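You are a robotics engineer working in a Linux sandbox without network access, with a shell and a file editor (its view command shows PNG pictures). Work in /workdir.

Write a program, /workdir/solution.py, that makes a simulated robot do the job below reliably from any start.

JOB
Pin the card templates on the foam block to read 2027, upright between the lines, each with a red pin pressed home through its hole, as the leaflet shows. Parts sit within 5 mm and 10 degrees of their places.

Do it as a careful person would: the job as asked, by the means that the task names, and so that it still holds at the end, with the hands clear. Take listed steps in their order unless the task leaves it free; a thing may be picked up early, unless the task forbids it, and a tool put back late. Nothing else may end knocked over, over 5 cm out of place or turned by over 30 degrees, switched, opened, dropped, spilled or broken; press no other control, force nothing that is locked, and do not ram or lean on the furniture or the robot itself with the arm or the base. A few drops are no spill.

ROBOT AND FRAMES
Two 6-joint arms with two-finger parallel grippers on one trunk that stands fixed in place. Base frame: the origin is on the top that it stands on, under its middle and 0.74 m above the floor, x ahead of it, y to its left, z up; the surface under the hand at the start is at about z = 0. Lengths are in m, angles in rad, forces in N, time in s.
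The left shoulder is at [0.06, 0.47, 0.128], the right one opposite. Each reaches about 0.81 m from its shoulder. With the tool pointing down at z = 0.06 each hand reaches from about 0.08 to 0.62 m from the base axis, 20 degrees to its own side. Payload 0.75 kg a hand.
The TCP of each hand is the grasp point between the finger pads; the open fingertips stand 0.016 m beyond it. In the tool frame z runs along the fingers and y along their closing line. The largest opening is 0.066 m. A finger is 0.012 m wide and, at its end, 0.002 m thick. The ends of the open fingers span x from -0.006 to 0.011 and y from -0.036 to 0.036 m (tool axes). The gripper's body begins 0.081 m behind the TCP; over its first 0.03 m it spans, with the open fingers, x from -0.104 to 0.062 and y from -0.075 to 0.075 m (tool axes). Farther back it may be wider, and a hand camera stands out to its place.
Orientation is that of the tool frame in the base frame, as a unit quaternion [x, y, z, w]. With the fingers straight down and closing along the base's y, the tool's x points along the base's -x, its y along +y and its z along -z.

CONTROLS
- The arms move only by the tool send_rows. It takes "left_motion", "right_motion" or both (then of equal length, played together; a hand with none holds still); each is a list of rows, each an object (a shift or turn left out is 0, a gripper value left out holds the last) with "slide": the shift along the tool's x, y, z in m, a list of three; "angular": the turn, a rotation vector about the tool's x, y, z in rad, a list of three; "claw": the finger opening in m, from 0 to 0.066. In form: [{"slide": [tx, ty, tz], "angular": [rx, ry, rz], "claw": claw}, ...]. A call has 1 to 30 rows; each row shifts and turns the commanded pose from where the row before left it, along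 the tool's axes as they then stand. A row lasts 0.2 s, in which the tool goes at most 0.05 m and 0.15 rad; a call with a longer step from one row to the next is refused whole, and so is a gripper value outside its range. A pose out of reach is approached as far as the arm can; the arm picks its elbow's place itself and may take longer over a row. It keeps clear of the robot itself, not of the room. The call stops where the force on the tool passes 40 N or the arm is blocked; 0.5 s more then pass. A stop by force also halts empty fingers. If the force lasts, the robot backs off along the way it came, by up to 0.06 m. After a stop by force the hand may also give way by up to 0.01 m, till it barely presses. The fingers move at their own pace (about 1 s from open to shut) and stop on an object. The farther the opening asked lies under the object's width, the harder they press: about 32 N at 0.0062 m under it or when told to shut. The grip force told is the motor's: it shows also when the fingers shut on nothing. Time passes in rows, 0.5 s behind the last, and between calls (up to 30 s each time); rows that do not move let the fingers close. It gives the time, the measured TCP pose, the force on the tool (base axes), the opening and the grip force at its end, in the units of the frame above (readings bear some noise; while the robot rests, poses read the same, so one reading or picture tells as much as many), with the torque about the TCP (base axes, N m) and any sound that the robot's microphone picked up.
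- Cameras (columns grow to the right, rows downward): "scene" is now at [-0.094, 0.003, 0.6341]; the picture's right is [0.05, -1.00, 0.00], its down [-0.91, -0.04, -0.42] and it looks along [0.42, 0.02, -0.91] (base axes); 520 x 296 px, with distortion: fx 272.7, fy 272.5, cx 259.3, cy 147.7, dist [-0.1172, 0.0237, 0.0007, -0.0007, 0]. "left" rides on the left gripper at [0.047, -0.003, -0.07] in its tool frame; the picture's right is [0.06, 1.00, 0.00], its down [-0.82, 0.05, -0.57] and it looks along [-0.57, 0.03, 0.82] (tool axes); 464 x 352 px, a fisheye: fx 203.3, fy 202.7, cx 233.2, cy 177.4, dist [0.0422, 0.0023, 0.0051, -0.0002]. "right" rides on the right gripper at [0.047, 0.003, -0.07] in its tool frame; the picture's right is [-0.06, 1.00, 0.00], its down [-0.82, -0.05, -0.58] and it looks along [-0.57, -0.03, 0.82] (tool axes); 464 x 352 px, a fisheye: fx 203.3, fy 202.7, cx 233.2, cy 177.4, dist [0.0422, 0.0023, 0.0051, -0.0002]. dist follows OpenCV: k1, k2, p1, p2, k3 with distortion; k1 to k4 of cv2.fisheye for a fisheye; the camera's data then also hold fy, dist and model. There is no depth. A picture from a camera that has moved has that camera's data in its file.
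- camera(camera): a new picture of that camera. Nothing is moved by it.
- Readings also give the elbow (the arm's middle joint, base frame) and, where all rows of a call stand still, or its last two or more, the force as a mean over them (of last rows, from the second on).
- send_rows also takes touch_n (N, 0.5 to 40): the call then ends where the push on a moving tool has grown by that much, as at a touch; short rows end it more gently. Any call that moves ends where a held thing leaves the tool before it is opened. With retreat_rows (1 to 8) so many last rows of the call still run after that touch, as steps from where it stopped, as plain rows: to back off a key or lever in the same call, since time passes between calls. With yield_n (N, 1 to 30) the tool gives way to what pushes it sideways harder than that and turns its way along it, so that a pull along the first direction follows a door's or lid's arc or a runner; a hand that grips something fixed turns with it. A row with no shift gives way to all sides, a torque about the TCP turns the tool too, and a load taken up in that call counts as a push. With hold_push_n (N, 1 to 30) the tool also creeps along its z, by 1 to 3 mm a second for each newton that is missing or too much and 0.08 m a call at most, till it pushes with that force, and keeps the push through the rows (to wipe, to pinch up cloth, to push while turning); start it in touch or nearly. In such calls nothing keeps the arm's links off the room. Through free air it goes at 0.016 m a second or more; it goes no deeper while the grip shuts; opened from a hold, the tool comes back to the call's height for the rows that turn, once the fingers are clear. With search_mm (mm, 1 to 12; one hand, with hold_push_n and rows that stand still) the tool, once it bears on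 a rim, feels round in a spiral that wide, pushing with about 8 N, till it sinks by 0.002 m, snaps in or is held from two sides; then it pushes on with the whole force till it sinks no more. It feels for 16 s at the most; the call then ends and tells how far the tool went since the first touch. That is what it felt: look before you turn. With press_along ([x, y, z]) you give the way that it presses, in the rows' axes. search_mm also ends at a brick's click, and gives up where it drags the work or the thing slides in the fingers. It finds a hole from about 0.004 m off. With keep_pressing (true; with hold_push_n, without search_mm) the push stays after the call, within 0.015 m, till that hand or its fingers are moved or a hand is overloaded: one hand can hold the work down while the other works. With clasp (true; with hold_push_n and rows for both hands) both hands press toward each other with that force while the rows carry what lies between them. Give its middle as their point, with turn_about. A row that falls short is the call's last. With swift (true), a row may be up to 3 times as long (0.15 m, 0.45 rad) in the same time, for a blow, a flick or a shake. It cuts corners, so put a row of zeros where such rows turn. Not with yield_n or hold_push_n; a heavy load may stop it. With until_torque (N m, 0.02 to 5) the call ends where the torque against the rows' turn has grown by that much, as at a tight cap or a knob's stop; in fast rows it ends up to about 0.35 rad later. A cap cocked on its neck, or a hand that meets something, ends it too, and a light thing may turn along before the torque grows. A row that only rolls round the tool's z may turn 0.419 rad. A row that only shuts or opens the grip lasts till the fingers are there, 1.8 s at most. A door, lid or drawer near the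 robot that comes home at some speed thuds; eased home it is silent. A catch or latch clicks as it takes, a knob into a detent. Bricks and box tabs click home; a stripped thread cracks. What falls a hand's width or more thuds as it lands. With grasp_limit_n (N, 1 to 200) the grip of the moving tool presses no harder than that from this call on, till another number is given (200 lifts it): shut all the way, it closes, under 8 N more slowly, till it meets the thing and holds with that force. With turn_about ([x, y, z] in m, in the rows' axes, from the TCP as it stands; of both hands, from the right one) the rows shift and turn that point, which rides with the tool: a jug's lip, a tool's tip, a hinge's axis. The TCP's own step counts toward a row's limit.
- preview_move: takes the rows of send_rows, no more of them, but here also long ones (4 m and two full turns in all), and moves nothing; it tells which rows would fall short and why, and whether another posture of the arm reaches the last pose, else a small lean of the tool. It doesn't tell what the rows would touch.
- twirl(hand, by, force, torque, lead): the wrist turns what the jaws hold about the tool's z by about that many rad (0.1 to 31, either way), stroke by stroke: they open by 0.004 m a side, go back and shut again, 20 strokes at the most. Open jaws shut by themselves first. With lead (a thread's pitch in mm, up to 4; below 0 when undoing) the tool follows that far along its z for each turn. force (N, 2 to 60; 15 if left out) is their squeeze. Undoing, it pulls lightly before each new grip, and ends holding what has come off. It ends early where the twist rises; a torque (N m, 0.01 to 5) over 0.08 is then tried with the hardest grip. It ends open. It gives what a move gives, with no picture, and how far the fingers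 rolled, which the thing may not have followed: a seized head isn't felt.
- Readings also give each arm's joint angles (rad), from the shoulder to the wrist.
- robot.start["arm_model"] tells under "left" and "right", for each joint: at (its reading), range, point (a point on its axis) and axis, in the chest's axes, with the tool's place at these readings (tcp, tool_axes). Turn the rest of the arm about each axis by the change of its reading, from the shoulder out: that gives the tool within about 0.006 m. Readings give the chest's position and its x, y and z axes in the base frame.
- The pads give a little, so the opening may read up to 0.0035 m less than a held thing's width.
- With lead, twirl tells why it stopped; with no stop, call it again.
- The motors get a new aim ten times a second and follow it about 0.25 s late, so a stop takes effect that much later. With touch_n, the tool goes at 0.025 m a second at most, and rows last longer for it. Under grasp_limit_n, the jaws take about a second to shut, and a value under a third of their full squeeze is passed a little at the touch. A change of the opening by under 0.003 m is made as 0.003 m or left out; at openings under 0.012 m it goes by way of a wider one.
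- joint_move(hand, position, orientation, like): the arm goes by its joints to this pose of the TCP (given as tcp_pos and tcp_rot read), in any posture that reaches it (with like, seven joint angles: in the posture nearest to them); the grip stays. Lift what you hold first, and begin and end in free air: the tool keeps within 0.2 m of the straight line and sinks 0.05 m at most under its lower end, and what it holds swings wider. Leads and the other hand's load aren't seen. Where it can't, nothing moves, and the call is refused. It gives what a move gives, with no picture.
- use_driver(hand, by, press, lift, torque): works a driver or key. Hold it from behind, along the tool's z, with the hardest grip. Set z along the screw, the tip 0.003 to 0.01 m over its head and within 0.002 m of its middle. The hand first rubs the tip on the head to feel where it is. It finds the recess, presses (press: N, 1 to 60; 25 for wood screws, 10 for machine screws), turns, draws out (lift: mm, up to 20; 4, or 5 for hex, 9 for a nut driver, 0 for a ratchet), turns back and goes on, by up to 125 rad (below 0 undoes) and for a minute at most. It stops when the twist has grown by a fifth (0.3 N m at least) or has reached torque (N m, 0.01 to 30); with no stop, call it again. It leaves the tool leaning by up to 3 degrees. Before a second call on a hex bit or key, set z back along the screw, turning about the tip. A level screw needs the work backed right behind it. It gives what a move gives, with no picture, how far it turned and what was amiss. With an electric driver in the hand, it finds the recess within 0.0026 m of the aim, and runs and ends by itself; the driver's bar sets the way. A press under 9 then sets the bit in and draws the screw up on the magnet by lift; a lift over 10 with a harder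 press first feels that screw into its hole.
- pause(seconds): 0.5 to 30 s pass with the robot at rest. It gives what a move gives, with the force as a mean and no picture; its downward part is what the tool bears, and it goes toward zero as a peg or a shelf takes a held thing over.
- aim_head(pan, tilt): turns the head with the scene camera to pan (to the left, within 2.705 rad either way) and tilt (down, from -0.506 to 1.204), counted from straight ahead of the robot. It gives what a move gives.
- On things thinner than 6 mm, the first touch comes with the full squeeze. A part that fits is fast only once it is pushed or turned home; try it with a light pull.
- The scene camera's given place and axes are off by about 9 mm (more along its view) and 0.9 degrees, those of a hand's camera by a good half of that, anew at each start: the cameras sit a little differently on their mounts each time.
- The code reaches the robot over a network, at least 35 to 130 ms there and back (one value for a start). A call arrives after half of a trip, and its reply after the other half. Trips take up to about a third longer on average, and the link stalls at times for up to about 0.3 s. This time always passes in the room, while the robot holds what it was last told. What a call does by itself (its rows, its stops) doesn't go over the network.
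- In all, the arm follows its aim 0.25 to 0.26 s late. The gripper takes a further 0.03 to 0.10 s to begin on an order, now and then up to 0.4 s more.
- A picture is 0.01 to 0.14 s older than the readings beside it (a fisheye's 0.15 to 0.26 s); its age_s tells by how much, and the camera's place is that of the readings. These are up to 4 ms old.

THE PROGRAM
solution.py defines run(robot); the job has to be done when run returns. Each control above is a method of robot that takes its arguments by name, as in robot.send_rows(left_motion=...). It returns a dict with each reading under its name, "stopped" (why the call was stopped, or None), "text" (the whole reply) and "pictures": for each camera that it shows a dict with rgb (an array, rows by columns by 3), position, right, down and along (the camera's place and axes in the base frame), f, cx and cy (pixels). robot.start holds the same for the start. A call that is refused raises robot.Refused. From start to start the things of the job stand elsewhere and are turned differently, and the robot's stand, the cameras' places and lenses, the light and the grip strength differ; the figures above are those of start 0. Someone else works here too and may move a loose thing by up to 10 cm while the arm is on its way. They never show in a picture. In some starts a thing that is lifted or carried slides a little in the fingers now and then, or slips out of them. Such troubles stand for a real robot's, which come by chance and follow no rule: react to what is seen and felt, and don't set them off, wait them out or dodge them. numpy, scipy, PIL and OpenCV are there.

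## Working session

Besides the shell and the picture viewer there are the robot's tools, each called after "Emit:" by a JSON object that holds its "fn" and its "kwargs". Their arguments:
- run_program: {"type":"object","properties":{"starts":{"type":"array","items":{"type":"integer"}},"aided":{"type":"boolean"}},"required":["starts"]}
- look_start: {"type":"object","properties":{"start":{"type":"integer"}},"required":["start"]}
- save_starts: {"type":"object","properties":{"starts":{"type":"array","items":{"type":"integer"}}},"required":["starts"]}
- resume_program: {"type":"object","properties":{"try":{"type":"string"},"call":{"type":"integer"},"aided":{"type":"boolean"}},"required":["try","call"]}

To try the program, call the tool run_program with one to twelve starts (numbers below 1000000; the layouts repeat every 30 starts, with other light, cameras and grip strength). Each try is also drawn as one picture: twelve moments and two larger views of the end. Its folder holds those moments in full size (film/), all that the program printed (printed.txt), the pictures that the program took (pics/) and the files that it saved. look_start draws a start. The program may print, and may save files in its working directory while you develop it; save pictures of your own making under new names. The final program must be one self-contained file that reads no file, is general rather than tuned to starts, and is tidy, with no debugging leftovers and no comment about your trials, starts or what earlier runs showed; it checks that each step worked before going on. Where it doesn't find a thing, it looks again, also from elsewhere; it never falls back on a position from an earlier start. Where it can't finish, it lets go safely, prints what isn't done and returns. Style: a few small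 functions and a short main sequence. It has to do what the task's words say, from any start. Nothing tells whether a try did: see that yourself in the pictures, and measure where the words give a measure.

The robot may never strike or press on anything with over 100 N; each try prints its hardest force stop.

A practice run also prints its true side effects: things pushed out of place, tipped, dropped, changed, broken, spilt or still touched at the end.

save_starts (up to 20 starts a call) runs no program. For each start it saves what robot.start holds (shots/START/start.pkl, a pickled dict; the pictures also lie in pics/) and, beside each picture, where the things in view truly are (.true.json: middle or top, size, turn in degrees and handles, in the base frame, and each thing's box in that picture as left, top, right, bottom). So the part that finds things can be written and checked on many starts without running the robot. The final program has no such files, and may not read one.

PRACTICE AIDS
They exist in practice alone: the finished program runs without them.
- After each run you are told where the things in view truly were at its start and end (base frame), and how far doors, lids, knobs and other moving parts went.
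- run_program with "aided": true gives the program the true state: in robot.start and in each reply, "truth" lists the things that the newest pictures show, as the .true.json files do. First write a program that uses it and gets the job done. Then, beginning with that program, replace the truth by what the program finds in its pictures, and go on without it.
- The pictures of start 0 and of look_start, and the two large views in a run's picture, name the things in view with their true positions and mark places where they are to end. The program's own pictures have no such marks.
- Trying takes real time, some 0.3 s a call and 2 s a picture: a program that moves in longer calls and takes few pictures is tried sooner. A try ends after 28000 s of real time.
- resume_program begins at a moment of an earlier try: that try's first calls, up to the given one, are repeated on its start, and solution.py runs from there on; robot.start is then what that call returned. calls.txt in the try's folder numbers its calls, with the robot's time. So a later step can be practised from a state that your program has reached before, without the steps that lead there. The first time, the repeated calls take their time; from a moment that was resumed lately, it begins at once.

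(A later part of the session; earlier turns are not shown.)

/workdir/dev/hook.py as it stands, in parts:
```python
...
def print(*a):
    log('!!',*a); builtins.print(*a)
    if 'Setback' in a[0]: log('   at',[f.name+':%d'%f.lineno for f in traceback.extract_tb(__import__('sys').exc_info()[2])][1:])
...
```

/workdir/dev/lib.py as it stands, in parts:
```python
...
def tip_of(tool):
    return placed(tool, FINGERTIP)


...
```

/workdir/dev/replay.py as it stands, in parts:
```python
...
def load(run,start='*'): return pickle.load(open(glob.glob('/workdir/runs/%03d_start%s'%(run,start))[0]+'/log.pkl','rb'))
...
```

Emit:
{"fn": "run_program", "kwargs": {"starts": [11,9,10,6], "aided": true}}

```text
start 11: the program ran to its end; ended at 757 s after 501 calls; force stops 0; side effects: none; picture: runs/024_start11/film.png
truly, at the start (base frame, m): punched card two middle [0.245, 0.132, 0.019], turned -90.0 degrees; punched card nought middle [0.141, 0.132, 0.019], turned -90.0 degrees; punched card two middle [0.141, 0.208, 0.019], turned -90.0 degrees; punched card seven middle [0.245, 0.208, 0.019], turned -90.0 degrees; red push pin middle [0.153, -0.236, 0.029], turned -90.0 degrees; red push pin middle [0.153, -0.264, 0.029], turned -90.0 degrees; red push pin middle [0.153, -0.292, 0.029], turned -90.0 degrees; red push pin middle [0.153, -0.32, 0.029], turned -90.0 degrees; template work board middle [0.193, -0.05, 0.014], turned -90.0 degrees; ruled foam block middle [0.131, -0.05, 0.032], turned -90.0 degrees; template leaflet middle [0.458, -0.123, 0.133], turned -90.0 degrees
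truly, at the end (base frame, m): punched card two middle [0.131, 0.043, 0.054], turned -89.0 degrees; punched card nought middle [0.13, -0.021, 0.054], turned -88.0 degrees; punched card two middle [0.13, -0.082, 0.054], turned -90.0 degrees; punched card seven middle [0.131, -0.145, 0.054], turned -90.0 degrees; red push pin middle [0.13, -0.15, 0.056], turned -101.0 degrees; red push pin middle [0.124, -0.082, 0.056], turned -102.0 degrees; red push pin middle [0.152, -0.019, 0.056], turned -102.0 degrees; red push pin middle [0.124, 0.044, 0.056], turned -118.0 degrees; template leaflet middle [0.458, -0.123, 0.133], turned -90.0 degrees; template work board middle [0.193, -0.05, 0.014], turned -90.0 degrees; ruled foam block middle [0.13, -0.051, 0.032], turned -90.0 degrees
Setback at digit 3: the right hand has no proper hold.
Setback at digit 3: the right hand has no proper hold.
Setback at digit 4: stopped in row 8 (left hand): the held thing left the tool; the commanded pose is now the measured one.
All four digits are pinned.

start 9: the program ran to its end; ended at 560 s after 395 calls; force stops 0; side effects: none; picture: runs/024_start9/film.png
truly, at the start (base frame, m): punched card two middle [0.245, 0.232, 0.019], turned -90.0 degrees; punched card nought middle [0.141, 0.232, 0.019], turned -90.0 degrees; punched card two middle [0.141, 0.308, 0.019], turned -90.0 degrees; punched card seven middle [0.245, 0.308, 0.019], turned -90.0 degrees; red push pin middle [0.153, -0.136, 0.029], turned -90.0 degrees; red push pin middle [0.153, -0.164, 0.029], turned -90.0 degrees; red push pin middle [0.153, -0.192, 0.029], turned -90.0 degrees; red push pin middle [0.153, -0.22, 0.029], turned -90.0 degrees; template leaflet middle [0.451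, 0.013, 0.133], turned -91.0 degrees; template work board middle [0.193, 0.05, 0.014], turned -90.0 degrees; ruled foam block middle [0.131, 0.05, 0.032], turned -90.0 degrees
truly, at the end (base frame, m): punched card two middle [0.131, 0.143, 0.054], turned -89.0 degrees; punched card nought middle [0.131, 0.079, 0.054], turned -88.0 degrees; punched card two middle [0.13, 0.018, 0.054], turned -89.0 degrees; punched card seven middle [0.13, -0.044, 0.054], turned -89.0 degrees; red push pin middle [0.13, -0.05, 0.056], turned -101.0 degrees; red push pin middle [0.124, 0.018, 0.056], turned -101.0 degrees; red push pin middle [0.152, 0.081, 0.056], turned -106.0 degrees; red push pin middle [0.124, 0.144, 0.056], turned -126.0 degrees; ruled foam block middle [0.13, 0.049, 0.032], turned -90.0 degrees; template work board middle [0.193, 0.05, 0.014], turned -90.0 degrees; template leaflet middle [0.451, 0.013, 0.133], turned -91.0 degrees
Setback at digit 1: the pin is not home yet.
All four digits are pinned.

start 10: the program ran to its end; ended at 596 s after 435 calls; force stops 0; side effects: none; picture: runs/024_start10/film.png
truly, at the start (base frame, m): punched card two middle [0.345, 0.082, 0.019], turned -90.0 degrees; punched card nought middle [0.241, 0.082, 0.019], turned -90.0 degrees; punched card two middle [0.241, 0.158, 0.019], turned -90.0 degrees; punched card seven middle [0.345, 0.158, 0.019], turned -90.0 degrees; red push pin middle [0.253, -0.286, 0.029], turned -90.0 degrees; red push pin middle [0.253, -0.314, 0.029], turned -90.0 degrees; red push pin middle [0.253, -0.342, 0.029], turned -90.0 degrees; red push pin middle [0.253, -0.37, 0.029], turned -90.0 degrees; ruled foam block middle [0.231, -0.1, 0.032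], turned -90.0 degrees; template work board middle [0.293, -0.1, 0.014], turned -90.0 degrees; template leaflet middle [0.57, -0.138, 0.133], turned -86.0 degrees; door lever middle [0.722, 0.762, 0.281], turned to -0.0 degrees (shut 0.0, open 40.0)
truly, at the end (base frame, m): punched card two middle [0.232, -0.005, 0.054], turned -90.0 degrees; punched card nought middle [0.23, -0.069, 0.054], turned -90.0 degrees; punched card two middle [0.231, -0.131, 0.054], turned -90.0 degrees; punched card seven middle [0.23, -0.195, 0.054], turned -88.0 degrees; red push pin middle [0.231, -0.2, 0.056], turned -100.0 degrees; red push pin middle [0.225, -0.132, 0.056], turned -101.0 degrees; red push pin middle [0.253, -0.069, 0.056], turned -101.0 degrees; red push pin middle [0.224, -0.006, 0.056], turned -102.0 degrees; ruled foam block middle [0.231, -0.1, 0.032], turned -90.0 degrees; template work board middle [0.293, -0.1, 0.014], turned -90.0 degrees; template leaflet middle [0.57, -0.138, 0.133], turned -86.0 degrees
truly, parts that move: door lever turns from 0 (shut) to 40 (open) degrees: -0 at the start, -0 to -0 on the way, -0 at the end
Setback at digit 3: the right hand has no proper hold.
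Setback at digit 3: the right hand has no proper hold.
All four digits are pinned.

start 6: the program ran to its end; ended at 489 s after 348 calls; force stops 0; side effects: none; picture: runs/024_start6/film.png
truly, at the start (base frame, m): punched card two middle [0.295, 0.232, 0.019], turned -90.0 degrees; punched card nought middle [0.191, 0.232, 0.019], turned -90.0 degrees; punched card two middle [0.191, 0.308, 0.019], turned -90.0 degrees; punched card seven middle [0.295, 0.308, 0.019], turned -90.0 degrees; red push pin middle [0.203, -0.136, 0.029], turned -90.0 degrees; red push pin middle [0.203, -0.164, 0.029], turned -90.0 degrees; red push pin middle [0.203, -0.192, 0.029], turned -90.0 degrees; red push pin middle [0.203, -0.22, 0.029], turned -90.0 degrees; ruled foam block middle [0.181, 0.05, 0.032], turned -90.0 degrees; template work board middle [0.243, 0.05, 0.014], turned -90.0 degrees; template leaflet middle [0.53, 0.021, 0.133], turned -91.0 degrees
truly, at the end (base frame, m): punched card two middle [0.182, 0.143, 0.054], turned -90.0 degrees; punched card nought middle [0.182, 0.081, 0.054], turned -92.0 degrees; punched card two middle [0.182, 0.017, 0.054], turned -90.0 degrees; punched card seven middle [0.182, -0.045, 0.054], turned -90.0 degrees; red push pin middle [0.181, -0.05, 0.056], turned -101.0 degrees; red push pin middle [0.175, 0.018, 0.056], turned -101.0 degrees; red push pin middle [0.203, 0.081, 0.056], turned -100.0 degrees; red push pin middle [0.175, 0.144, 0.056], turned -136.0 degrees; ruled foam block middle [0.181, 0.049, 0.032], turned -90.0 degrees; template work board middle [0.243, 0.05, 0.014], turned -90.0 degrees; template leaflet middle [0.53, 0.021, 0.133], turned -91.0 degrees
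All four digits are pinned.
```

```bash
cd /workdir; for s in 11 9 10; do echo == $s; grep -vE "^    v|two-view" runs/024_start$s/log.txt | cut -c1-250; done
```

```text
== 11
SLOT 0 call 13 t 30
  found card (117.9 179.7 -35.0 | -0.0 0.0 -0.6)
  pick left 2 w 44 h0 l20 call 19
  miss [-0.3  0.2 -0.1] F [1.  0.8 1.6]
  grip 43.0 8.3
  place tilt 0 h0 l19 call 33
 RESULT card 0 [ 0.9 -0.3] yaw 0.6 True
  found Pin (26.2 -255.2 -39.5 | -0.0 0.0 -0.4)
  pick right Pin w 11.5 h-25 l29 call 54
  miss [-0.9  0.4  0.4] F [0.9 1.5 2. ]
  grip 11.3 24.0
  push h-35 l29 [ 0.4 -0.5 -0.5] 3:[ 0.6 -1.  -5.5]2 6:-8.9/9 8:-13.5/8* 10:-18.3/10 0:[  0.8  -0.1 -17.2]5 True
 RESULT pin 0 [  0.   -0.1 -12.8] m 0.85
SLOT 1 call 93 t 136
  found card (11.0 182.7 -35.0 | -0.0 0.0 0.2)
  pick left 0 w 44.8 h0 l26 call 101
  miss [-0.2 -0.1  0.2] F [ 0.5 -0.7  2.3]
  grip 44.4 8.3
  place tilt 0 h0 l25 call 115
 RESULT card 1 [0.3 0.1] yaw 0.5 True
  found Pin (27.9 -242.6 -39.6 | -0.0 0.0 -0.4)
  pick right Pin w 11.5 h-25 l29 call 136
  miss [0.4 0.4 0.5] F [1.  0.7 2.3]
  grip 11.3 24.0
  push h-34 l30 [ 0.2 -0.8 -0.7] 3:[-0.1 -0.4 -3.2]3 6:-7.5/5 8:-13.1/6* 10:-18.7/8 0:[  0.1  -0.8 -18. ]9 True
 RESULT pin 1 [  0.    0.  -13.2] m 0.90
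SLOT 2 call 175 t 249
  found card (13.5 257.4 -35.0 | -0.0 0.0 -0.6)
  pick left 2 w 44 h0 l10 call 183
  miss [ 0.  -1.1  0.8] F [ 0.9 -0.7  3.2]
  grip 43.0 8.3
  set_down left 2 (100.0 0.0 -42.0 | -0.0 0.0 -0.0) call 197
  found card (102.6 2.8 -42.0 | -0.0 0.0 0.8)
  pick right 2 w 44 h1 l20 call 213
  miss [-0.   1.2  2.8] F [2.6 2.5 9.7]
!! Setback at digit 3: the right hand has no proper hold.
   at ['g:1236', 'lay_card:973', 'lift:890', 'g:1236', 'pick:872', 'g:1236', 'grip:642', 'check_grip:647']
SLOT 2 call 237 t 350
  found card (102.5 -2.9 -42.0 | -0.0 0.0 -19.4)
     true two [131  44  54] -89 0; nought [130 -21  54] -88 0; two [229 -47  12] -109 0; seven [245 208  19] -90 0; block [130 -51  32] -90 0
  pick right 2 w 44 h-19 l20 call 243
  miss [0.1 0.5 2.5] F [0.2 0.5 6.1]
!! Setback at digit 3: the right hand has no proper hold.
   at ['g:1236', 'lay_card:973', 'lift:890', 'g:1236', 'pick:872', 'g:1236', 'grip:642', 'check_grip:647']
SLOT 2 call 268 t 409
  found card (89.5 13.6 -42.0 | -0.0 -0.0 -85.8)
     true two [131  44  54] -89 0; nought [130 -21  54] -88 0; two [219 -37  12] -176 0; seven [245 208  19] -90 0; block [130 -51  32] -90 0
  pick right 2 w 44 h-85 l0 call 274
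  miss [ 1.2 -0.1  1.9] F [0.9 2.5 8.4]
  grip 43.0 8.4
  place tilt 8 h-1 l7 call 289
 RESULT card 2 [-0.6  0.1] yaw 0.3 True
  found Pin (25.7 -214.3 -39.5 | -0.0 0.0 -0.3)
     true pin [ 153 -236   29] -90 0; pin [ 153 -264   29] -90 0; pin [152 -19  56] -102 0; pin [124  44  56] -118 0; block [130 -51  32] -90 0
  pick right Pin w 11.5 h-25 l29 call 310
  miss [ 0.9 -0.4  1.1] F [0.6 0.6 2.8]
  grip 11.3 24.0
  push h-35 l29 [ 0.3 -0.  -0.6] 3:[ 0.5 -0.  -1.3]4 6:-1.8/6 8:-4.0/4 10:-7.5/7 11:-12.5/6* 12:-15.3/10 0:[  1.2  -0.4 -15.6]7 True
 RESULT pin 2 [ -0.1   0.1 -12.5] m 0.88
SLOT 3 call 351 t 530
  found card (116.1 258.4 -35.0 | -0.0 0.0 0.2)
     true two [132  44  54] -89 0; nought [131 -21  54] -88 0; two [130 -82  54] -90 0; seven [245 208  19] -90 0; block [131 -51  32] -90 0
  pick left 7 w 14 h-26 l0 call 359
  miss [ 0.6 -0.4  2.2] F [ 0.7 -0.4 11.6]
  grip 13.6 9.1
  set_down left 7 (100.0 0.0 -42.0 | 0.0 0.0 0.0) call 373
  #376 stopped in row 8 (left hand): the held thing left the tool; the commanded pose is now the measured one
!! Setback at digit 4: stopped in row 8 (left hand): the held thing left the tool; the commanded pose is now the measured one.
   at ['g:1236', 'lay_card:975', 'g:1236', 'set_down:809', 'travel:620', 'drive:598', 'send:1226', 'send:589']
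SLOT 3 call 386 t 590
  found card (128.2 146.2 -42.1 | -0.0 0.0 -2.0)
     true two [132  44  54] -89 0; nought [131 -21  54] -88 0; two [130 -82  54] -90 0; seven [257  97  12] -92 0; block [131 -51  32] -90 0
  pick left 7 w 14 h-28 l0 call 392
  miss [-0.2 -0.6  2.2] F [ 0.3 -0.3  7.7]
  grip 13.6 8.8
  set_down left 7 (100.0 -0.0 -42.0 | -0.0 0.0 0.0) call 406
  found card (104.7 -1.0 -42.0 | -0.0 0.0 0.3)
     true two [132  44  54] -89 0; nought [131 -21  54] -88 0; two [130 -82  54] -90 0; seven [234 -52  12] -89 0; block [131 -51  32] -90 0
  pick right 7 w 14 h-25 l19 call 422
  miss [0.6 1.5 2.4] F [1.  2.1 8. ]
  grip 13.3 8.4
  inhand shift (0.9 1.3 -0.3 | 0.5 0.5 -0.4) 13.3
  place tilt 0 h-25 l19 call 436
 RESULT card 3 [ 0.9 -0.4] yaw -0.3 True
  found Pin (25.3 -186.5 -39.4 | -0.0 0.0 -0.3)
     true pin [ 153 -236   29] -90 0; pin [125 -82  56] -102 0; pin [153 -19  56] -102 0; pin [125  44  56] -118 0; block [131 -51  32] -90 0
  pick right Pin w 11.5 h-25 l29 call 457
  miss [ 0.1 -0.5  1. ] F [-0.1  1.   2.6]
  grip 11.3 23.9
  push h-35 l30 [ 1.1 -0.2 -0.5] 3:[ 1.1 -0.5 -2.2]4 6:-5.5/4 8:-8.2/6 10:-12.3/6* 11:-14.7/10 0:[  0.5  -0.  -14.9]7 True
 RESULT pin 3 [  0.2  -0.2 -13. ] m 0.85
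!! All four digits are pinned.
END cpu 39 views 155 t 757
== 9
SLOT 0 call 13 t 29
  found card (116.3 179.7 -35.2 | -0.0 0.0 -0.1)
  pick left 2 w 44 h0 l20 call 19
  miss [ 0.5 -0.1 -0.1] F [ 0.3 -0.3  1.8]
  grip 43.2 7.9
  place tilt 0 h0 l19 call 33
 RESULT card 0 [0.6 0.1] yaw 0.2 True
  found Pin (19.2 -270.2 -39.5 | 0.0 -0.0 -0.2)
  pick right Pin w 11.5 h-25 l35 call 54
  miss [-1.1  0.  -0. ] F [0.5 0.8 1.8]
  grip 11.1 33.0
  push h-49 l34 [ 0.8 -0.2  1.5] 3:[ 0.8 -2.4  0.1]-1 6:-1.7/2 8:-2.2/3 10:-3.5/6 11:-6.7/7 12:-7.0/9 13:-8.1/11 14:-8.3/10 15:-8.4/13 16:-8.7/15 18:-8.8/15 0:[ 1.9 -2.5 -7.9]-2 True
!! Setback at digit 1: the pin is not home yet.
   at ['g:1236', 'pin_card:1141']
SLOT 0 call 110 t 165
  found card (-0.2 94.1 -0.2 | 0.0 0.0 0.6)
     true two [131 143  54] -89 0; nought [141 232  19] -90 0; two [141 308  19] -90 0; seven [245 308  19] -90 0; block [131  50  32] -90 0
 RESULT card 0 [-0.2 -0.5] yaw 0.6 True
  found Pin (-5.3 95.1 -6.6 | 0.0 -0.0 0.1)
     true pin [ 153 -136   29] -90 0; pin [ 153 -164   29] -90 0; pin [ 153 -192   29] -90 0; pin [125 144  61] -126 0; block [131  50  32] -90 0
  pick right Pin w 11.5 h-50 l35 call 122
  miss [-0.8  0.4 -0.1] F [0.9 4.4 1.8]
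  grip 11.1 33.1
  push h-50 l34 [ 2.1 -0.1 -7.2] 3:[ 2.2 -0.3 -7.4]2 6:-8.2/7 8:-8.9/7 10:-13.5/8* 11:-16.6/10 0:[  2.5  -0.5 -15.2]4 True
 RESULT pin 0 [ -0.2   0.  -12.8] m 0.86
SLOT 1 call 145 t 220
  found card (9.3 181.6 -35.0 | 0.0 -0.0 0.3)
     true two [131 143  54] -89 0; nought [141 232  19] -90 0; two [141 308  19] -90 0; seven [245 308  19] -90 0; block [131  49  32] -90 0
  pick left 0 w 44.8 h0 l19 call 153
  miss [ 0.4 -0.  -0.2] F [ 1.4 -1.5  1.5]
  grip 44.4 8.8
  place tilt 0 h0 l19 call 167
 RESULT card 1 [ 0.7 -0.3] yaw 2.2 True
  found Pin (22.9 -242.2 -39.5 | 0.0 -0.0 0.1)
     true pin [ 153 -136   29] -90 0; pin [ 153 -164   29] -90 0; pin [ 153 -192   29] -90 0; pin [125 144  56] -126 0; block [131  49  32] -90 0
  pick right Pin w 11.5 h-25 l29 call 188
  miss [ 0.2 -0.9 -0.4] F [0.6 0.1 2.6]
  grip 11.1 33.4
  push h-35 l29 [ 0.3 -0.7 -0.3] 3:[ 0.5  1.2 -2.1]3 6:-6.5/4 8:-9.3/10 10:-16.5/7* 0:[  0.1   1.4 -18. ]5 True
 RESULT pin 1 [  0.1  -0.  -13.2] m 0.89
SLOT 2 call 227 t 329
  found card (10.8 255.7 -35.1 | 0.0 0.0 -0.1)
     true two [131 143  54] -89 0; nought [131  79  54] -88 0; two [141 308  19] -90 0; seven [245 308  19] -90 0; block [131  49  32] -90 0
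  pick left 2 w 44 h0 l20 call 235
  miss [-0.4 -0.2 -0.7] F [0.3 0.1 1.3]
  grip 43.2 8.5
  inhand shift (2.4 -0.3 1.0 | 0.2 -0.5 -0.2) 43.2
  place tilt 0 h0 l20 call 249
  inhand shift (-1.2 0.0 -1.2 | -0.6 0.9 -0.0) 43.2
 RESULT card 2 [-0.3  0.3] yaw 1.0 True
  found Pin (23.2 -214.0 -39.5 | 0.0 -0.0 0.1)
     true pin [ 153 -136   29] -90 0; pin [ 153 -164   29] -90 0; pin [153  81  56] -106 0; pin [125 144  56] -126 0; block [131  49  32] -90 0
  pick right Pin w 11.5 h-25 l29 call 270
  miss [0.8 0.3 0.3] F [-0.7  0.5  2.5]
  grip 11.1 32.9
  push h-34 l29 [0.2 0.7 2.1] 3:[-0.1 -0.3 -1.4]2 6:-6.5/4 8:-9.0/9 10:-13.5/9* 11:-16.7/11 0:[  0.2   0.4 -16.4]3 True
 RESULT pin 2 [ -0.3   0.2 -12.6] m 0.88
SLOT 3 call 310 t 442
  found card (113.6 256.4 -35.0 | 0.0 -0.0 -0.1)
     true two [131 143  54] -89 0; nought [131  79  54] -88 0; two [131  19  54] -89 0; seven [245 308  19] -90 0; block [131  50  32] -90 0
  pick left 7 w 46 h0 l20 call 318
  miss [ 0.5 -0.8 -0.1] F [ 1.2 -0.2  2.6]
  grip 45.3 9.2
  inhand shift (2.4 -0.8 1.4 | 1.3 0.2 -1.3) 45.3
  place tilt 0 h1 l19 call 332
 RESULT card 3 [-0.7  0.5] yaw 1.1 True
  found Pin (24.8 -188.4 -39.5 | 0.0 -0.0 0.1)
     true pin [ 153 -136   29] -90 0; pin [125  18  56] -101 0; pin [153  81  56] -105 0; pin [125 144  56] -126 0; block [131  50  32] -90 0
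  pick right Pin w 11.5 h-25 l29 call 353
  miss [ 0.4 -0.3  1.1] F [-0.7  1.2  2.2]
  grip 11.1 32.9
  push h-34 l29 [ 0.2 -0.2 -0.3] 3:[ 0.1 -0.6 -1.8]2 6:-6.2/4 8:-8.9/8 10:-14.2/8* 0:[ -0.   -0.5 -14.3]7 True
 RESULT pin 3 [  0.6  -0.1 -12.4] m 0.83
!! All four digits are pinned.
END cpu 28 views 126 t 560
== 10
SLOT 0 call 12 t 25
  found card (114.5 180.8 -35.0 | 0.0 0.0 -0.1)
  pick left 2 w 44 h0 l20 call 18
  miss [ 0.7 -0.3 -0.5] F [0.2 0.  1.4]
  grip 43.0 9.0
  inhand shift (0.1 -0.4 3.0 | 0.2 0.5 -1.0) 43.0
  place tilt 0 h1 l19 call 32
 RESULT card 0 [0.8 0.6] yaw 0.9 True
  found Pin (21.5 -258.2 -39.5 | 0.0 0.0 -0.5)
  pick right Pin w 11.5 h-25 l29 call 53
  miss [-0.6  0.3 -0.8] F [ 0.9 -0.6  4.3]
  grip 11.0 33.0
  push h-34 l28 [ 1.2  0.5 -0.2] 3:[ 0.7 -0.  -2.5]3 6:-6.6/4 8:-9.1/7 10:-13.8/8* 11:-18.1/10 0:[  0.2  -0.3 -18.6]7 True
 RESULT pin 0 [ -0.1   0.  -12.9] m 0.94
SLOT 1 call 93 t 126
  found card (9.9 181.3 -35.0 | -0.0 0.0 0.0)
  pick left 0 w 58 h90 l20 call 101
  miss [-0.7  0.2 -0.2] F [ 0.7 -0.1  2.8]
  grip 57.4 8.7
  place tilt 0 h87 l18 call 115
 RESULT card 1 [ 0.  -0.6] yaw -1.4 True
  found Pin (21.9 -241.0 -39.5 | 0.0 0.0 -0.5)
  pick right Pin w 11.5 h-25 l29 call 136
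  miss [ 0.2 -0.5  0.1] F [ 0.2 -0.1  2.2]
  grip 11.0 32.8
  push h-35 l29 [ 0.3  1.7 -0.4] 3:[ 0.2  1.4 -1.9]4 6:-4.9/4 8:-7.1/8 10:-9.2/9 11:-14.8/8* 0:[  0.2   1.4 -14.8]1 True
 RESULT pin 1 [  0.   0. -13.] m 0.94
SLOT 2 call 176 t 235
  found card (12.4 255.2 -35.0 | 0.0 0.0 -0.3)
  pick left 2 w 58.6 h90 l26 call 185
  miss [ 0.7  1.2 -1.9] F [0.3 0.7 2.5]
  grip 58.1 8.2
  place tilt 0 h90 l25 call 199
 RESULT card 2 [4.4 1.4] yaw 1.4 False
  pick right 2 w 44 h1 l20 call 213
  miss [ 0.5 -1.1  3.4] F [2.2 0.7 2.4]
!! Setback at digit 3: the right hand has no proper hold.
   at ['g:1236', 'lay_card:973', 'lift:890', 'g:1236', 'pick:872', 'g:1236', 'grip:642', 'check_grip:647']
SLOT 2 call 237 t 329
  found card (-0.8 -27.9 -0.1 | -0.0 0.0 -19.5)
     true two [231  -4  54] -89 0; nought [230 -68  54] -91 0; two [ 230 -128   54] -110 0; seven [345 158  19] -90 0; block [230 -99  32] -90 0
 RESULT card 2 [-0.5  5.6] yaw -19.5 False
  pick right 2 w 44 h-18 l20 call 243
  miss [0.5 0.2 3.6] F [-0.4  0.3  3.2]
!! Setback at digit 3: the right hand has no proper hold.
   at ['g:1236', 'lay_card:973', 'lift:890', 'g:1236', 'pick:872', 'g:1236', 'grip:642', 'check_grip:647']
SLOT 2 call 265 t 371
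  found card (0.5 -21.3 0.0 | -0.0 0.0 -22.7)
     true two [232  -4  54] -90 0; nought [230 -69  54] -91 0; two [ 231 -122   54] -113 0; seven [345 158  19] -90 0; block [231 -99  32] -90 0
 RESULT card 2 [ 0.8 12.5] yaw -22.7 False
  pick right 2 w 14 h-66 l20 call 271
  miss [1.  0.4 3.1] F [-0.1  0.5  3.3]
  grip 13.4 8.0
  place tilt 0 h-44 l19 call 284
 RESULT card 2 [-0.4 -0.4] yaw -0.5 True
  found Pin (24.2 -214.6 -39.5 | 0.0 0.0 -0.8)
     true pin [ 253 -286   29] -90 0; pin [ 253 -314   29] -90 0; pin [253 -68  56] -101 0; pin [225  -5  56] -102 0; block [231 -99  32] -90 0
  pick right Pin w 11.5 h-25 l29 call 304
  miss [-0.2 -0.  -0.6] F [0.2 0.1 2.5]
  grip 11.0 33.1
  push h-35 l29 [ 0.3 -0.1  0.2] 3:[ 2.6  1.8 -0.5]2 6:-1.9/5 8:-4.4/3 10:-7.6/6 11:-11.6/6* 12:-14.9/10 0:[  0.7   0.3 -15. ]3 True
 RESULT pin 2 [  0.    0.1 -12.8] m 0.93
SLOT 3 call 345 t 470
  found card (113.6 254.6 -35.0 | 0.0 0.0 -0.3)
     true two [233  -4  54] -90 0; nought [231 -69  54] -91 0; two [ 232 -130   54] -90 0; seven [345 158  19] -90 0; block [232 -99  32] -90 0
  pick left 7 w 14 h90 l33 call 354
  miss [-0.1 -0.5  0.7] F [ 0.4 -0.4  2.3]
  grip 13.4 9.3
  inhand shift (-0.3 -0.5 0.4 | -3.1 0.4 -0.6) 13.4
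  place tilt 8 h91 l32 call 368
 RESULT card 3 [-0.2 -0.6] yaw 2.2 True
  found Pin (24.4 -187.8 -39.5 | 0.0 0.0 -0.8)
     true pin [ 253 -286   29] -90 0; pin [ 226 -131   56] -101 0; pin [254 -68  56] -101 0; block [232 -99  32] -90 0
  pick right Pin w 11.5 h-25 l29 call 390
  miss [ 0.7 -0.6  0.2] F [0.5 0.4 2.9]
  grip 11.0 33.0
  push h-35 l29 [-0.1 -1.1 -0.5] 3:[-0.2 -0.9 -2.1]3 6:-5.9/4 8:-7.7/6 10:-9.0/8 11:-12.1/7* 12:-14.8/9 0:[ -0.3  -1.6 -14.6]5 True
 RESULT pin 3 [  0.7  -0.2 -12.5] m 0.83
!! All four digits are pinned.
END cpu 33 views 140 t 596
```

View /workdir/runs/024_start11/film.png

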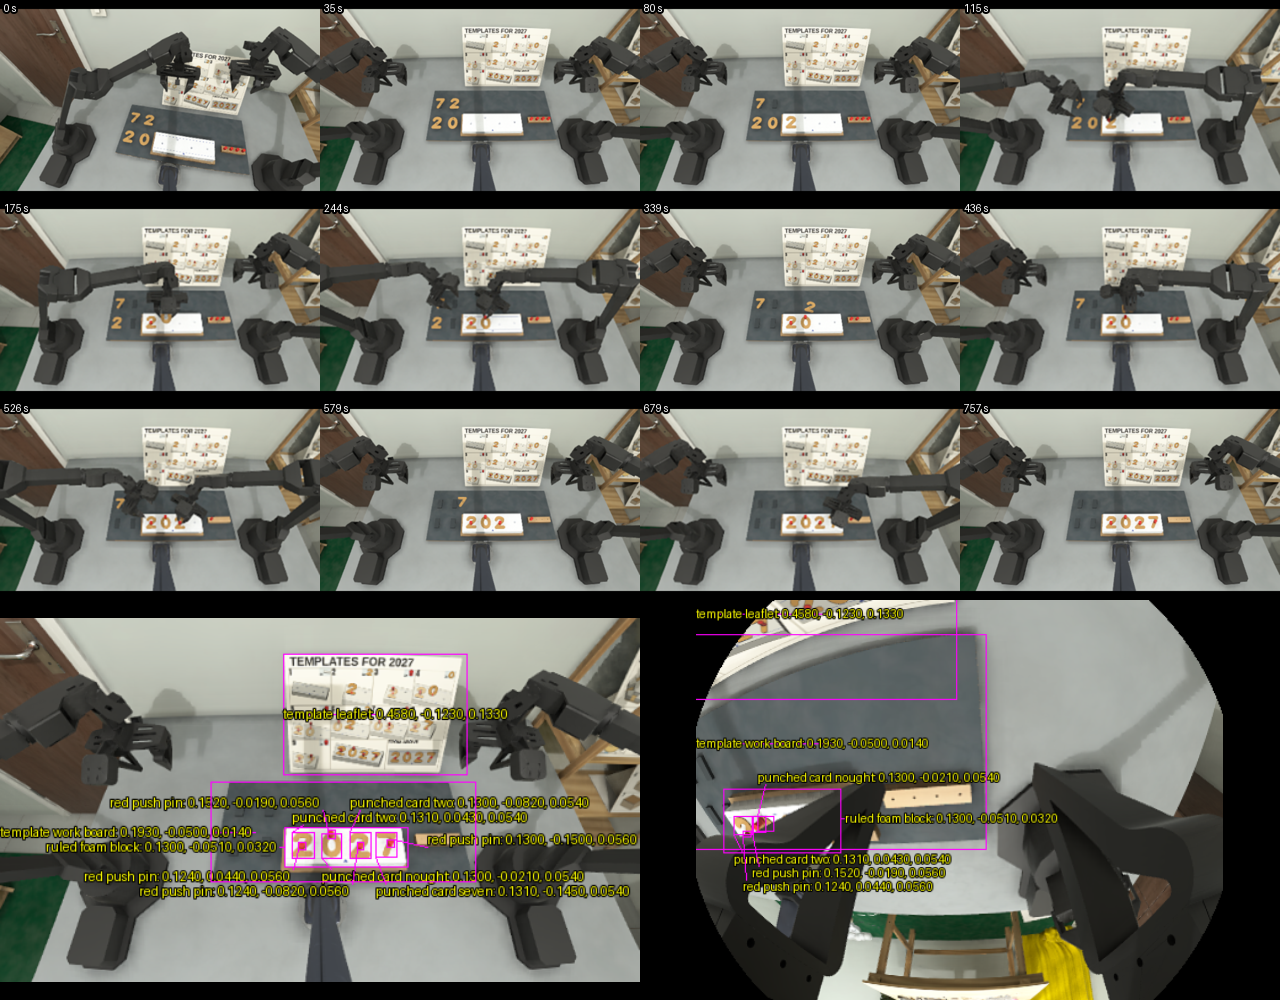

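```bash
cd /workdir; cat dev/replay.py dev/mont.py; grep -n -A14 "pick right 2 w 44 h1 l20" runs/024_start11/log.txt | cut -c1-200;  grep -n -A14 "pick right 2 w 44 h1 l20" runs/024_start10/log.txt | cut -c1-200; grep -n -B14 "RESULT card 2 .4.4" runs/024_start10/log.txt | cut -c1-200
```

```text
import sys,pickle,glob,copy; sys.path.insert(0,'/workdir/dev')
from lib import *
from mont import mont
np.set_printoptions(precision=2,suppress=True,linewidth=200)
def load(run,start='*'): return pickle.load(open(glob.glob('/workdir/runs/%03d_start%s'%(run,start))[0]+'/log.pkl','rb'))
def view(L,i):
    st=L[i]['state']; o=object.__new__(Head if 'given' in st else Arm); o.__dict__.update(copy.deepcopy(st)); o.reply=L[i]['reply']; o.load=None
    v=View(L[i]['pic'],o)
    if 'given' not in st: v.hide(Fingers(o.opening).borders,o.mount)
    return v
def bench_of(L,i):
    b=object.__new__(Bench); b.foam=L[i].get('foam'); b.pinned=L[i].get('pinned',0); b.setbacks=0; return b
def show(p):
    if p is None: return 'None'
    return '(%.1f %.1f %.1f | %.1f %.1f %.1f)'%(*p[:3,3],*Rotation.from_matrix(p[:3,:3]).as_euler('xyz',degrees=True))
def crop(v,items,half=36,s=6,centre=None):
    cam=v.camera; px=[v.trace(sh,p,cam,1.5)[3] for sh,p in items]
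    c=np.round(px[0].mean(0) if centre is None else centre).astype(int)-half
    im=cv2.warpAffine(v.lens['rgb'][...,::-1].copy(),np.array([[s,0,-c[0]*s],[0,s,-c[1]*s]],float),(2*half*s,)*2,flags=cv2.INTER_CUBIC)
    for q,col in zip(px,[(0,255,0),(255,255,0),(255,0,255)]):
        for u in np.round((q-c)*s).astype(int): cv2.circle(im,tuple(u.tolist()),1 if s>3 else 0,col,-1)
    return im
import sys,cv2,numpy as np
def mont(files,out,cols=3,s=1.0,crop=None):
    ims=[]
    for f in files:
        im=cv2.imread(f) if isinstance(f,str) else f
        if crop: im=im[crop[1]:crop[3],crop[0]:crop[2]]
        im=cv2.resize(im,None,fx=s,fy=s,interpolation=cv2.INTER_CUBIC)
        if isinstance(f,str): cv2.putText(im,f.split('/')[-1][:-4],(3,14),0,0.5,(0,255,255),1)
        ims.append(im)
    H=max(i.shape[0] for i in ims);W=max(i.shape[1] for i in ims)
    rows=(len(ims)+cols-1)//cols
    o=np.zeros((rows*H,cols*W,3),np.uint8)
    for k,i in enumerate(ims): o[k//cols*H:k//cols*H+i.shape[0],k%cols*W:k%cols*W+i.shape[1]]=i
    cv2.imwrite(out,o)
if __name__=='__main__':
    a=sys.argv
    crop=None
    if a[4].startswith('c'): crop=[int(x) for x in a[4][1:].split(',')]; del a[4]
    mont(a[4:],a[1],int(a[2]),float(a[3]),crop)
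152:  pick right 2 w 44 h1 l20 call 213
153-    v68 r 2 m=1.00 (222.2 -57.2 11.1 | -0.0 0.0 1.4) cam [-0.3 -0.3 -0. ] [-0.  -0.4 -0.4]
154-    v69 r 2 m=0.99 (222.1 -57.7 11.0 | 0.0 0.0 1.2) cam [-0.1 -0.1 -0. ] [-0.1  0.1  0.1]
155-    v70 r 2 m=0.97 (221.9 -57.8 11.2 | -0.0 0.0 1.3) cam [ 0.1  0.1 -0. ] [ 0.1  0.1 -0.5]
156-    v71 r 2 m=0.99 (221.7 -57.8 11.2 | -0.0 -0.0 1.2) cam [ 0.1  0.1 -0. ] [ 0.1  0.  -0.1]
157-  miss [-0.   1.2  2.8] F [2.6 2.5 9.7]
158-!! Setback at digit 3: the right hand has no proper hold.
159-   at ['g:1236', 'lay_card:973', 'lift:890', 'g:1236', 'pick:872', 'g:1236', 'grip:642', 'check_grip:647']
160-    v72 h Foam m=0.53 (120.8 -59.4 53.0 | 0.0 -0.0 0.3) cam [-0.6  2.1  0.2] [ 8.3  3.6 20.2]
161-    v73 r Foam m=0.65 (120.8 -59.4 53.0 | 0.0 -0.0 0.3) cam [ 0.4 -2.1  1.6] [-8.5 -5.4 -2.3]
162-    v74 l Foam m=0.74 (120.8 -59.4 53.0 | 0.0 -0.0 0.3) cam [-0.6  5.2  1.8] [ -8.4 -11.7  -7.9]
163-SLOT 2 call 237 t 350
164-    v75 h Foam m=0.53 (120.8 -59.4 53.0 | 0.0 -0.0 0.3) cam [-0.6  2.1  0.3] [ 8.1  3.6 20.2]
165-    v76 l 2 m=1.00 (215.8 -63.8 6.6 | 0.4 2.0 -19.3) cam [0. 0. 0.] [0. 0. 0.]
166-    v76 l 2 m=1.00 (223.3 -61.7 11.0 | 0.0 0.0 -19.1) cam [-0.7 -1.3  0. ] [4.4 3.6 5.1]
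158:  pick right 2 w 44 h1 l20 call 213
159-    v70 r 2 m=1.00 (238.9 -134.2 53.0 | 0.0 0.0 2.1) cam [ 0.1 -1.   0.5] [ 0.8 -0.1  2.7]
160-    v71 r 2 m=0.99 (239.0 -134.1 53.0 | 0.0 0.0 2.2) cam [ 0.  -0.2  0. ] [0.3 0.2 0.3]
161-    v72 r 2 m=0.99 (238.8 -133.9 53.1 | 0.0 0.0 2.3) cam [ 0.1 -0.  -0. ] [0.3 0.1 0.2]
162-    v73 r 2 m=0.99 (238.9 -133.8 52.0 | 0.0 0.0 2.5) cam [ 0.1 -0.  -0. ] [-0.1  0.1  2.3]
163-  miss [ 0.5 -1.1  3.4] F [2.2 0.7 2.4]
164-!! Setback at digit 3: the right hand has no proper hold.
165-   at ['g:1236', 'lay_card:973', 'lift:890', 'g:1236', 'pick:872', 'g:1236', 'grip:642', 'check_grip:647']
166-    v74 h Foam m=0.60 (231.8 -106.2 53.0 | 0.0 -0.0 0.7) cam [-0.2  0.5  0. ] [ 3.4  0.2 -0.6]
167-    v75 r Foam m=0.84 (231.8 -106.2 53.0 | 0.0 -0.0 0.7) cam [-0.4  3.3 -2.8] [ 5.1 -7.8 -8.7]
168-    v76 l Foam m=0.75 (231.8 -106.2 53.0 | 0.0 -0.0 0.7) cam [-0.3  2.8  1. ] [ 3.9 -1.1 -3.6]
169-SLOT 2 call 237 t 329
170-    v77 h Foam m=0.61 (231.8 -106.2 53.0 | 0.0 -0.0 0.7) cam [-0.2  0.5  0. ] [ 3.   0.3 -0.7]
171-    v78 r Foam m=0.67 (231.8 -106.2 53.0 | 0.0 -0.0 0.7) cam [ 0.4 -1.9 -0.2] [-4.6 -1.5  6.8]
172-    v78 r 2 m=1.00 (231.0 -134.2 52.2 | -0.2 1.1 -18.8) cam [0. 0. 0.] [0. 0. 0.]
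143-    v63 l 2 m=0.93 (241.2 149.8 17.6 | -0.0 -0.0 0.1) cam [ 0.2  0.1 -0. ] [-0.   0.1 -0. ]
144-    v64 l 2 m=0.91 (241.0 149.7 17.7 | -0.0 -0.0 0.5) cam [ 0. -0. -0.] [ 0.1  0.1 -0. ]
145-  miss [ 0.7  1.2 -1.9] F [0.3 0.7 2.5]
146-  grip 58.1 8.2
147-    v65 l 2 m=0.94 (239.7 150.9 38.2 | -1.5 0.0 0.3) cam [0. 0. 0.] [0. 0. 0.]
148-  place tilt 0 h90 l25 call 199
149-    v66 l Foam m=0.54 (232.3 -106.1 53.0 | 0.0 -0.0 0.5) cam [ 0.3  0.5 -0.5] [-0.9  1.9  2.6]
150-    v66 l 2 m=0.94 (237.4 -133.8 93.8 | 1.7 1.2 -1.2) cam [0. 0. 0.] [0. 0. 0.]
151-    v67 l Foam m=0.65 (232.3 -106.1 53.0 | 0.0 -0.0 0.5) cam [0.1 0.  0. ] [-0.   0.1  0. ]
152-    v67 l 2 m=0.93 (238.1 -141.5 76.9 | -0.3 -0.7 1.2) cam [0. 0. 0.] [0. 0. 0.]
153-    v68 l Foam m=0.67 (232.3 -106.1 53.0 | 0.0 -0.0 0.5) cam [ 0.  0. -0.] [-0.   0.3 -0. ]
154-    v68 l 2 m=0.88 (232.4 -139.0 63.9 | 0.3 -0.5 1.3) cam [0. 0. 0.] [0. 0. 0.]
155-    v69 l Foam m=0.74 (232.3 -106.1 53.0 | 0.0 -0.0 0.5) cam [-0.   0.   0.1] [-0.  -0.2 -0.1]
156-    v69 l 2 m=1.00 (236.9 -136.1 53.0 | 0.0 0.0 1.9) cam [-0.  -0.1 -0. ] [-0.1  0.1 -0. ]
157: RESULT card 2 [4.4 1.4] yaw 1.4 False
```

```bash
cd /workdir; python3 dev/mont.py v/a.png 2 0.7 runs/024_start11/v071.jpg runs/024_start10/v073.jpg runs/024_start10/v068.jpg runs/024_start10/v069.jpg; python3 - <<'E'
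import pickle,numpy as np,sys
sys.path.insert(0,'dev')
from lib import *
np.set_printoptions(precision=1,suppress=True,linewidth=200)
for s,lo,hi in ((11,213,228),(10,199,230)):
    S=pickle.load(open(f'runs/024_start{s}/sends.pkl','rb'))
    for r in S:
        if lo<=r['n']<=hi: print(s,r['n'],r['side'],tip_of(r['pose']),r['F'],'%.1f'%r['opening'],r['load'],r['text'])
E
```

```text
11 214 right [227.5 -59.7  95.3] [-0.3 -1.1 -2.4] 66.0 None None
11 215 right [239.2 -50.5 102.4] [-3.3 -5.2 -1.1] 55.0 None None
11 216 right [234.2 -48.4  53.9] [-4.5 -7.4 -0.5] 55.0 None None
11 218 right [237.9 -51.   33.1] [0.4 2.4 2.4] 55.0 None None
11 220 right [235.6 -55.4  19.9] [-0.1  1.3  1.6] 55.0 None None
11 221 right [236.5 -55.4  15. ] [1. 1. 1.] 55.0 None None
11 223 right [236.4 -56.4  11.6] [2.6 2.5 9.7] 54.5 None None
11 225 right [236.9 -56.7  11.7] [0.5 2.3 8. ] 38.6 2 None
11 226 right [237.3 -58.7  11.5] [-0.2  0.8 10. ] 49.0 None None
11 227 right [237.7 -59.7  31.9] [-0.9 -0.7 -2.9] 49.7 None None
11 228 right [237.5 -59.5  70.4] [-0.3 -0.7 -3.3] 49.7 None None
10 200 left [238.9 153.1  74.6] [ 0.3  0.2 -3.7] 58.1 2 None
10 201 left [239.  151.1 101.3] [ 0.3 -0.4 -2.5] 58.1 2 None
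10 202 left [ 239.7 -132.9   87.4] [-3.5  9.2 -1.3] 58.1 2 None
10 204 left [ 238.5 -138.8   72.8] [ 1.5 -5.4  0.2] 58.1 2 None
10 206 left [ 234.7 -133.2   52.8] [  4.  -10.   -0.4] 58.1 2 None
10 207 left [ 232.8 -136.3   59.8] [-1.7  8.1 -0.7] 58.1 2 None
10 209 left [ 231.3 -135.6   54.7] [ 0.4 -2.8  1.3] 58.1 2 None
10 210 left [ 237.  -132.9   54. ] [-0.3  0.8  0.6] 58.1 2 None
10 211 left [ 237.2 -133.3   54.2] [ 0.8 -2.2  1.3] 65.1 None None
10 212 left [ 237.3 -131.7   79.2] [ 0.3 -0.3 -2.2] 65.1 None None
10 214 left [ 237.8 -132.8   99.4] [ 0.4 -0.8 -2.8] 65.1 None None
10 215 left [246.1 335.6 177.5] [ 1.6 -3.3  1.3] 65.1 None None
10 216 right [ 251.4 -139.2   96.6] [-3.1 -5.   0. ] 54.7 None None
10 217 right [ 251.6 -124.9   94.5] [-2.7 -5.5 -1. ] 54.7 None None
10 219 right [ 251.2 -128.    73.6] [-1.7  0.3  1.3] 54.7 None None
10 221 right [ 253.3 -129.9   64.4] [-0.1  0.7  1.5] 54.7 None None
10 222 right [ 255.3 -132.5   55.4] [-0.3  0.9  1.9] 54.7 None None
10 224 right [ 254.1 -134.5   50.9] [2.2 0.7 2.4] 54.7 None None
10 226 right [ 252.7 -134.    52.4] [0.5 0.9 2.8] 38.6 2 None
10 227 right [ 252.4 -133.7   52.6] [ 0.8 -0.7  4.3] 50.6 None None
10 228 right [ 252.3 -133.7   78.6] [ 1.1  0.3 -3.8] 50.6 None None
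10 229 right [ 251.6 -134.7   99.9] [ 0.3 -1.  -2.2] 50.6 None None
10 230 right [ 250.5 -338.7  172.1] [2.3 3.3 1.5] 65.9 None None
```

View /workdir/v/a.png

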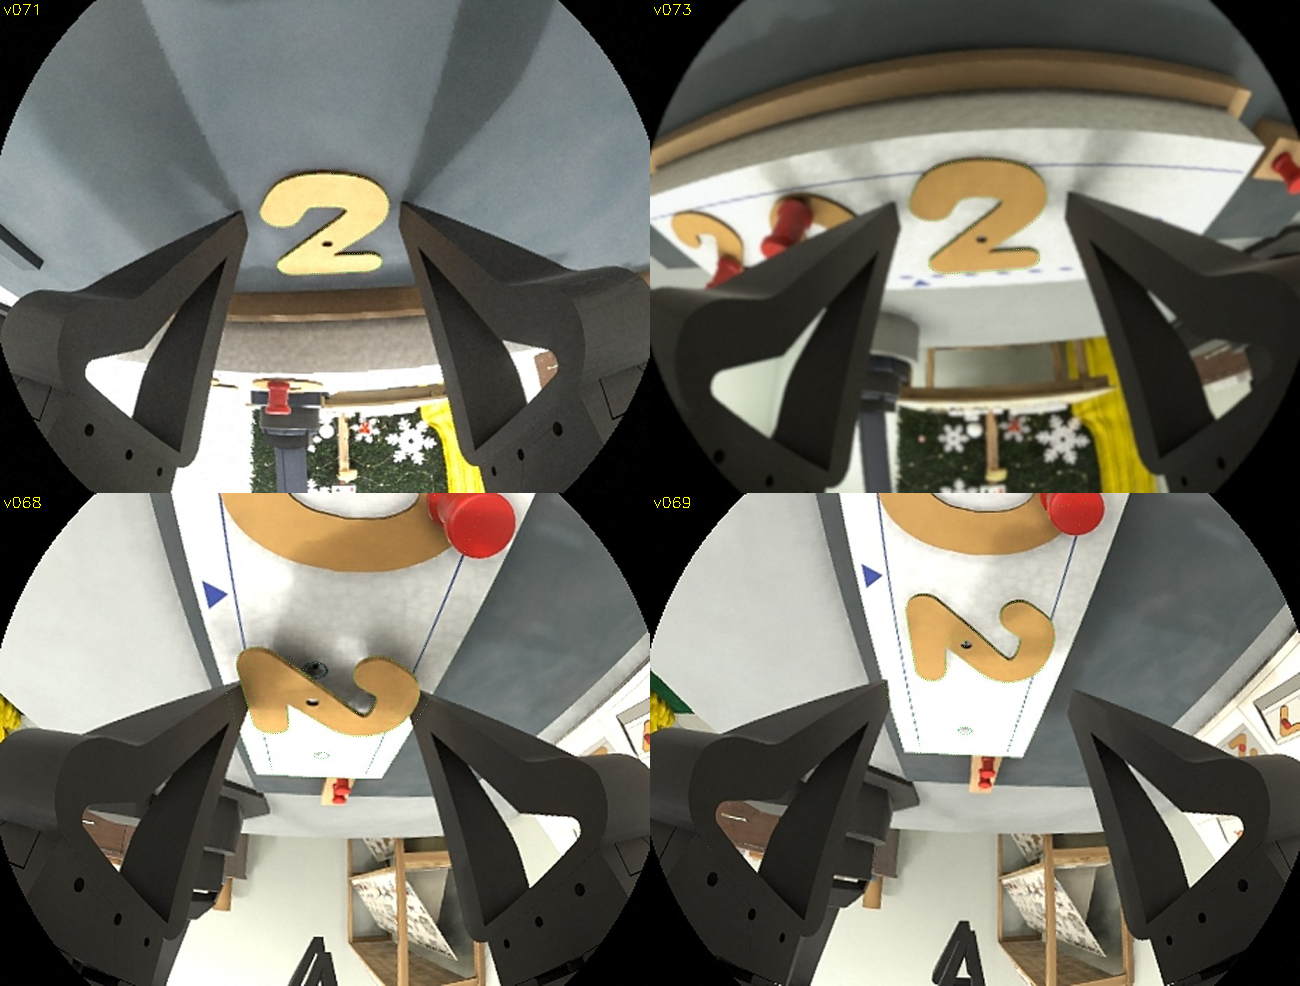

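```bash
cd /workdir; for d in runs/024_*; do echo $d $(stat -c %y $d/v000.jpg | cut -c12-19) $(stat -c %y $d/log.pkl | cut -c12-19) $(du -sh $d | cut -f1); done; df -h . | tail -1; cat dev/ed.py; cat dev/q7.py; grep -h "left the tool" runs/0*/log.txt | cut -c1-100
```

```text
runs/024_start10 17:48:35 18:11:43 110M
runs/024_start11 17:48:40 18:14:53 128M
runs/024_start6 17:48:38 18:07:42 93M
runs/024_start9 17:48:37 18:10:00 103M
/dev/vda        252G  3.7G   78G   5% /
def sub(path, old, new, count=1):
    path='/workdir/'+path; s=open(path).read(); assert old in s, (path, old); open(path,'w').write(s.replace(old,new,count))
from replay import *
import lib,time
L=load(23,11)
class Stop(Exception): pass
def fake(bench,arm,shape,pose,grip,width): raise Stop(arm,grip,width)
def txt(t): return 'h%d l%d'%(np.arctan2(t[0,1],-t[1,1])/DEG,np.arccos(-t[2,2])/DEG)
def mk(foam,k):
    b=bench_of(L,0); b.foam=foam; b.pinned=k
    b.arms=b.left,b.right=[view(L,[i for i,l in enumerate(L) if l['state'].get('side')==s][0]).owner for s in ('left','right')]
    return b
def plan(b,shape,pose,goals):
    ch=b.choose; rec=[]
    def c(ways,p): rec.append(ch(ways,p)); return rec[-1]
    b.choose=c; lib.pick=fake
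    try: lift(b,shape,pose,goals)
    except Stop: pass
    finally: del b.choose
    arm,(t,),_,grip,w,goal=rec[-1]
    return goal,'%s w%d %s>%s t%d r%d'%(arm.side[0],w,txt(pose@grip),txt(t),tilt_of(goal)/DEG,min(arm.room(t),arm.room(raised(t,40)),arm.room(pose@grip),99))
if __name__=='__main__':
  for c in [(131,0),(131,50),(131,-50),(181,0),(181,50),(231,-100),(231,50),(231,100)]:
    foam=frame((*c,53)); t0=time.time(); out=[]
    for k,r in enumerate([(114,182),(10,182),(10,258),(114,258)]):
        b=mk(foam,k); pose=foam@frame((*r,-35))
        goals=[raised(b.slot,abs(t)/2)@frame(turn=(0,t*DEG,0)) for t in (0,4,-4,8,-8,12,-12)]+b.spare_places
        g,s=plan(b,b.card,pose,goals)
        if g[2,3]<28: s+=' RELAY%s '%(inverse(foam)@g)[:2,3].astype(int)+plan(b,b.card,g,goals)[1]
        w=b.choose(pin_ways(b,[yawed(placed(foam,(22,-270+28*k,-39.5)),h*DEG) for h in (-25,-50,0,-75)],STANDING_GRIPS),'')
        l=next(b.suited(pin_ways(b,[p@LYING_PIN.AXIS for p in b.spare_places],LYING_GRIPS)),None)
        out.append(s+' | pin '+txt(w[1][0])+'>'+txt(w[1][1])+' | lying '+('-' if l is None else txt(l[1][0])+'>'+txt(l[1][1])))
    print(c,'%.0fs'%(time.time()-t0)); print('   '+'\n   '.join(out),flush=True)
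  #245 stopped in row 5 (left hand): the held thing left the tool; the commanded pose is now the mea
  #247 stopped in row 1 (left hand): the held thing left the tool; the commanded pose is now the mea
  #376 stopped in row 8 (left hand): the held thing left the tool; the commanded pose is now the mea
!! Setback at digit 4: stopped in row 8 (left hand): the held thing left the tool; the commanded pos
```

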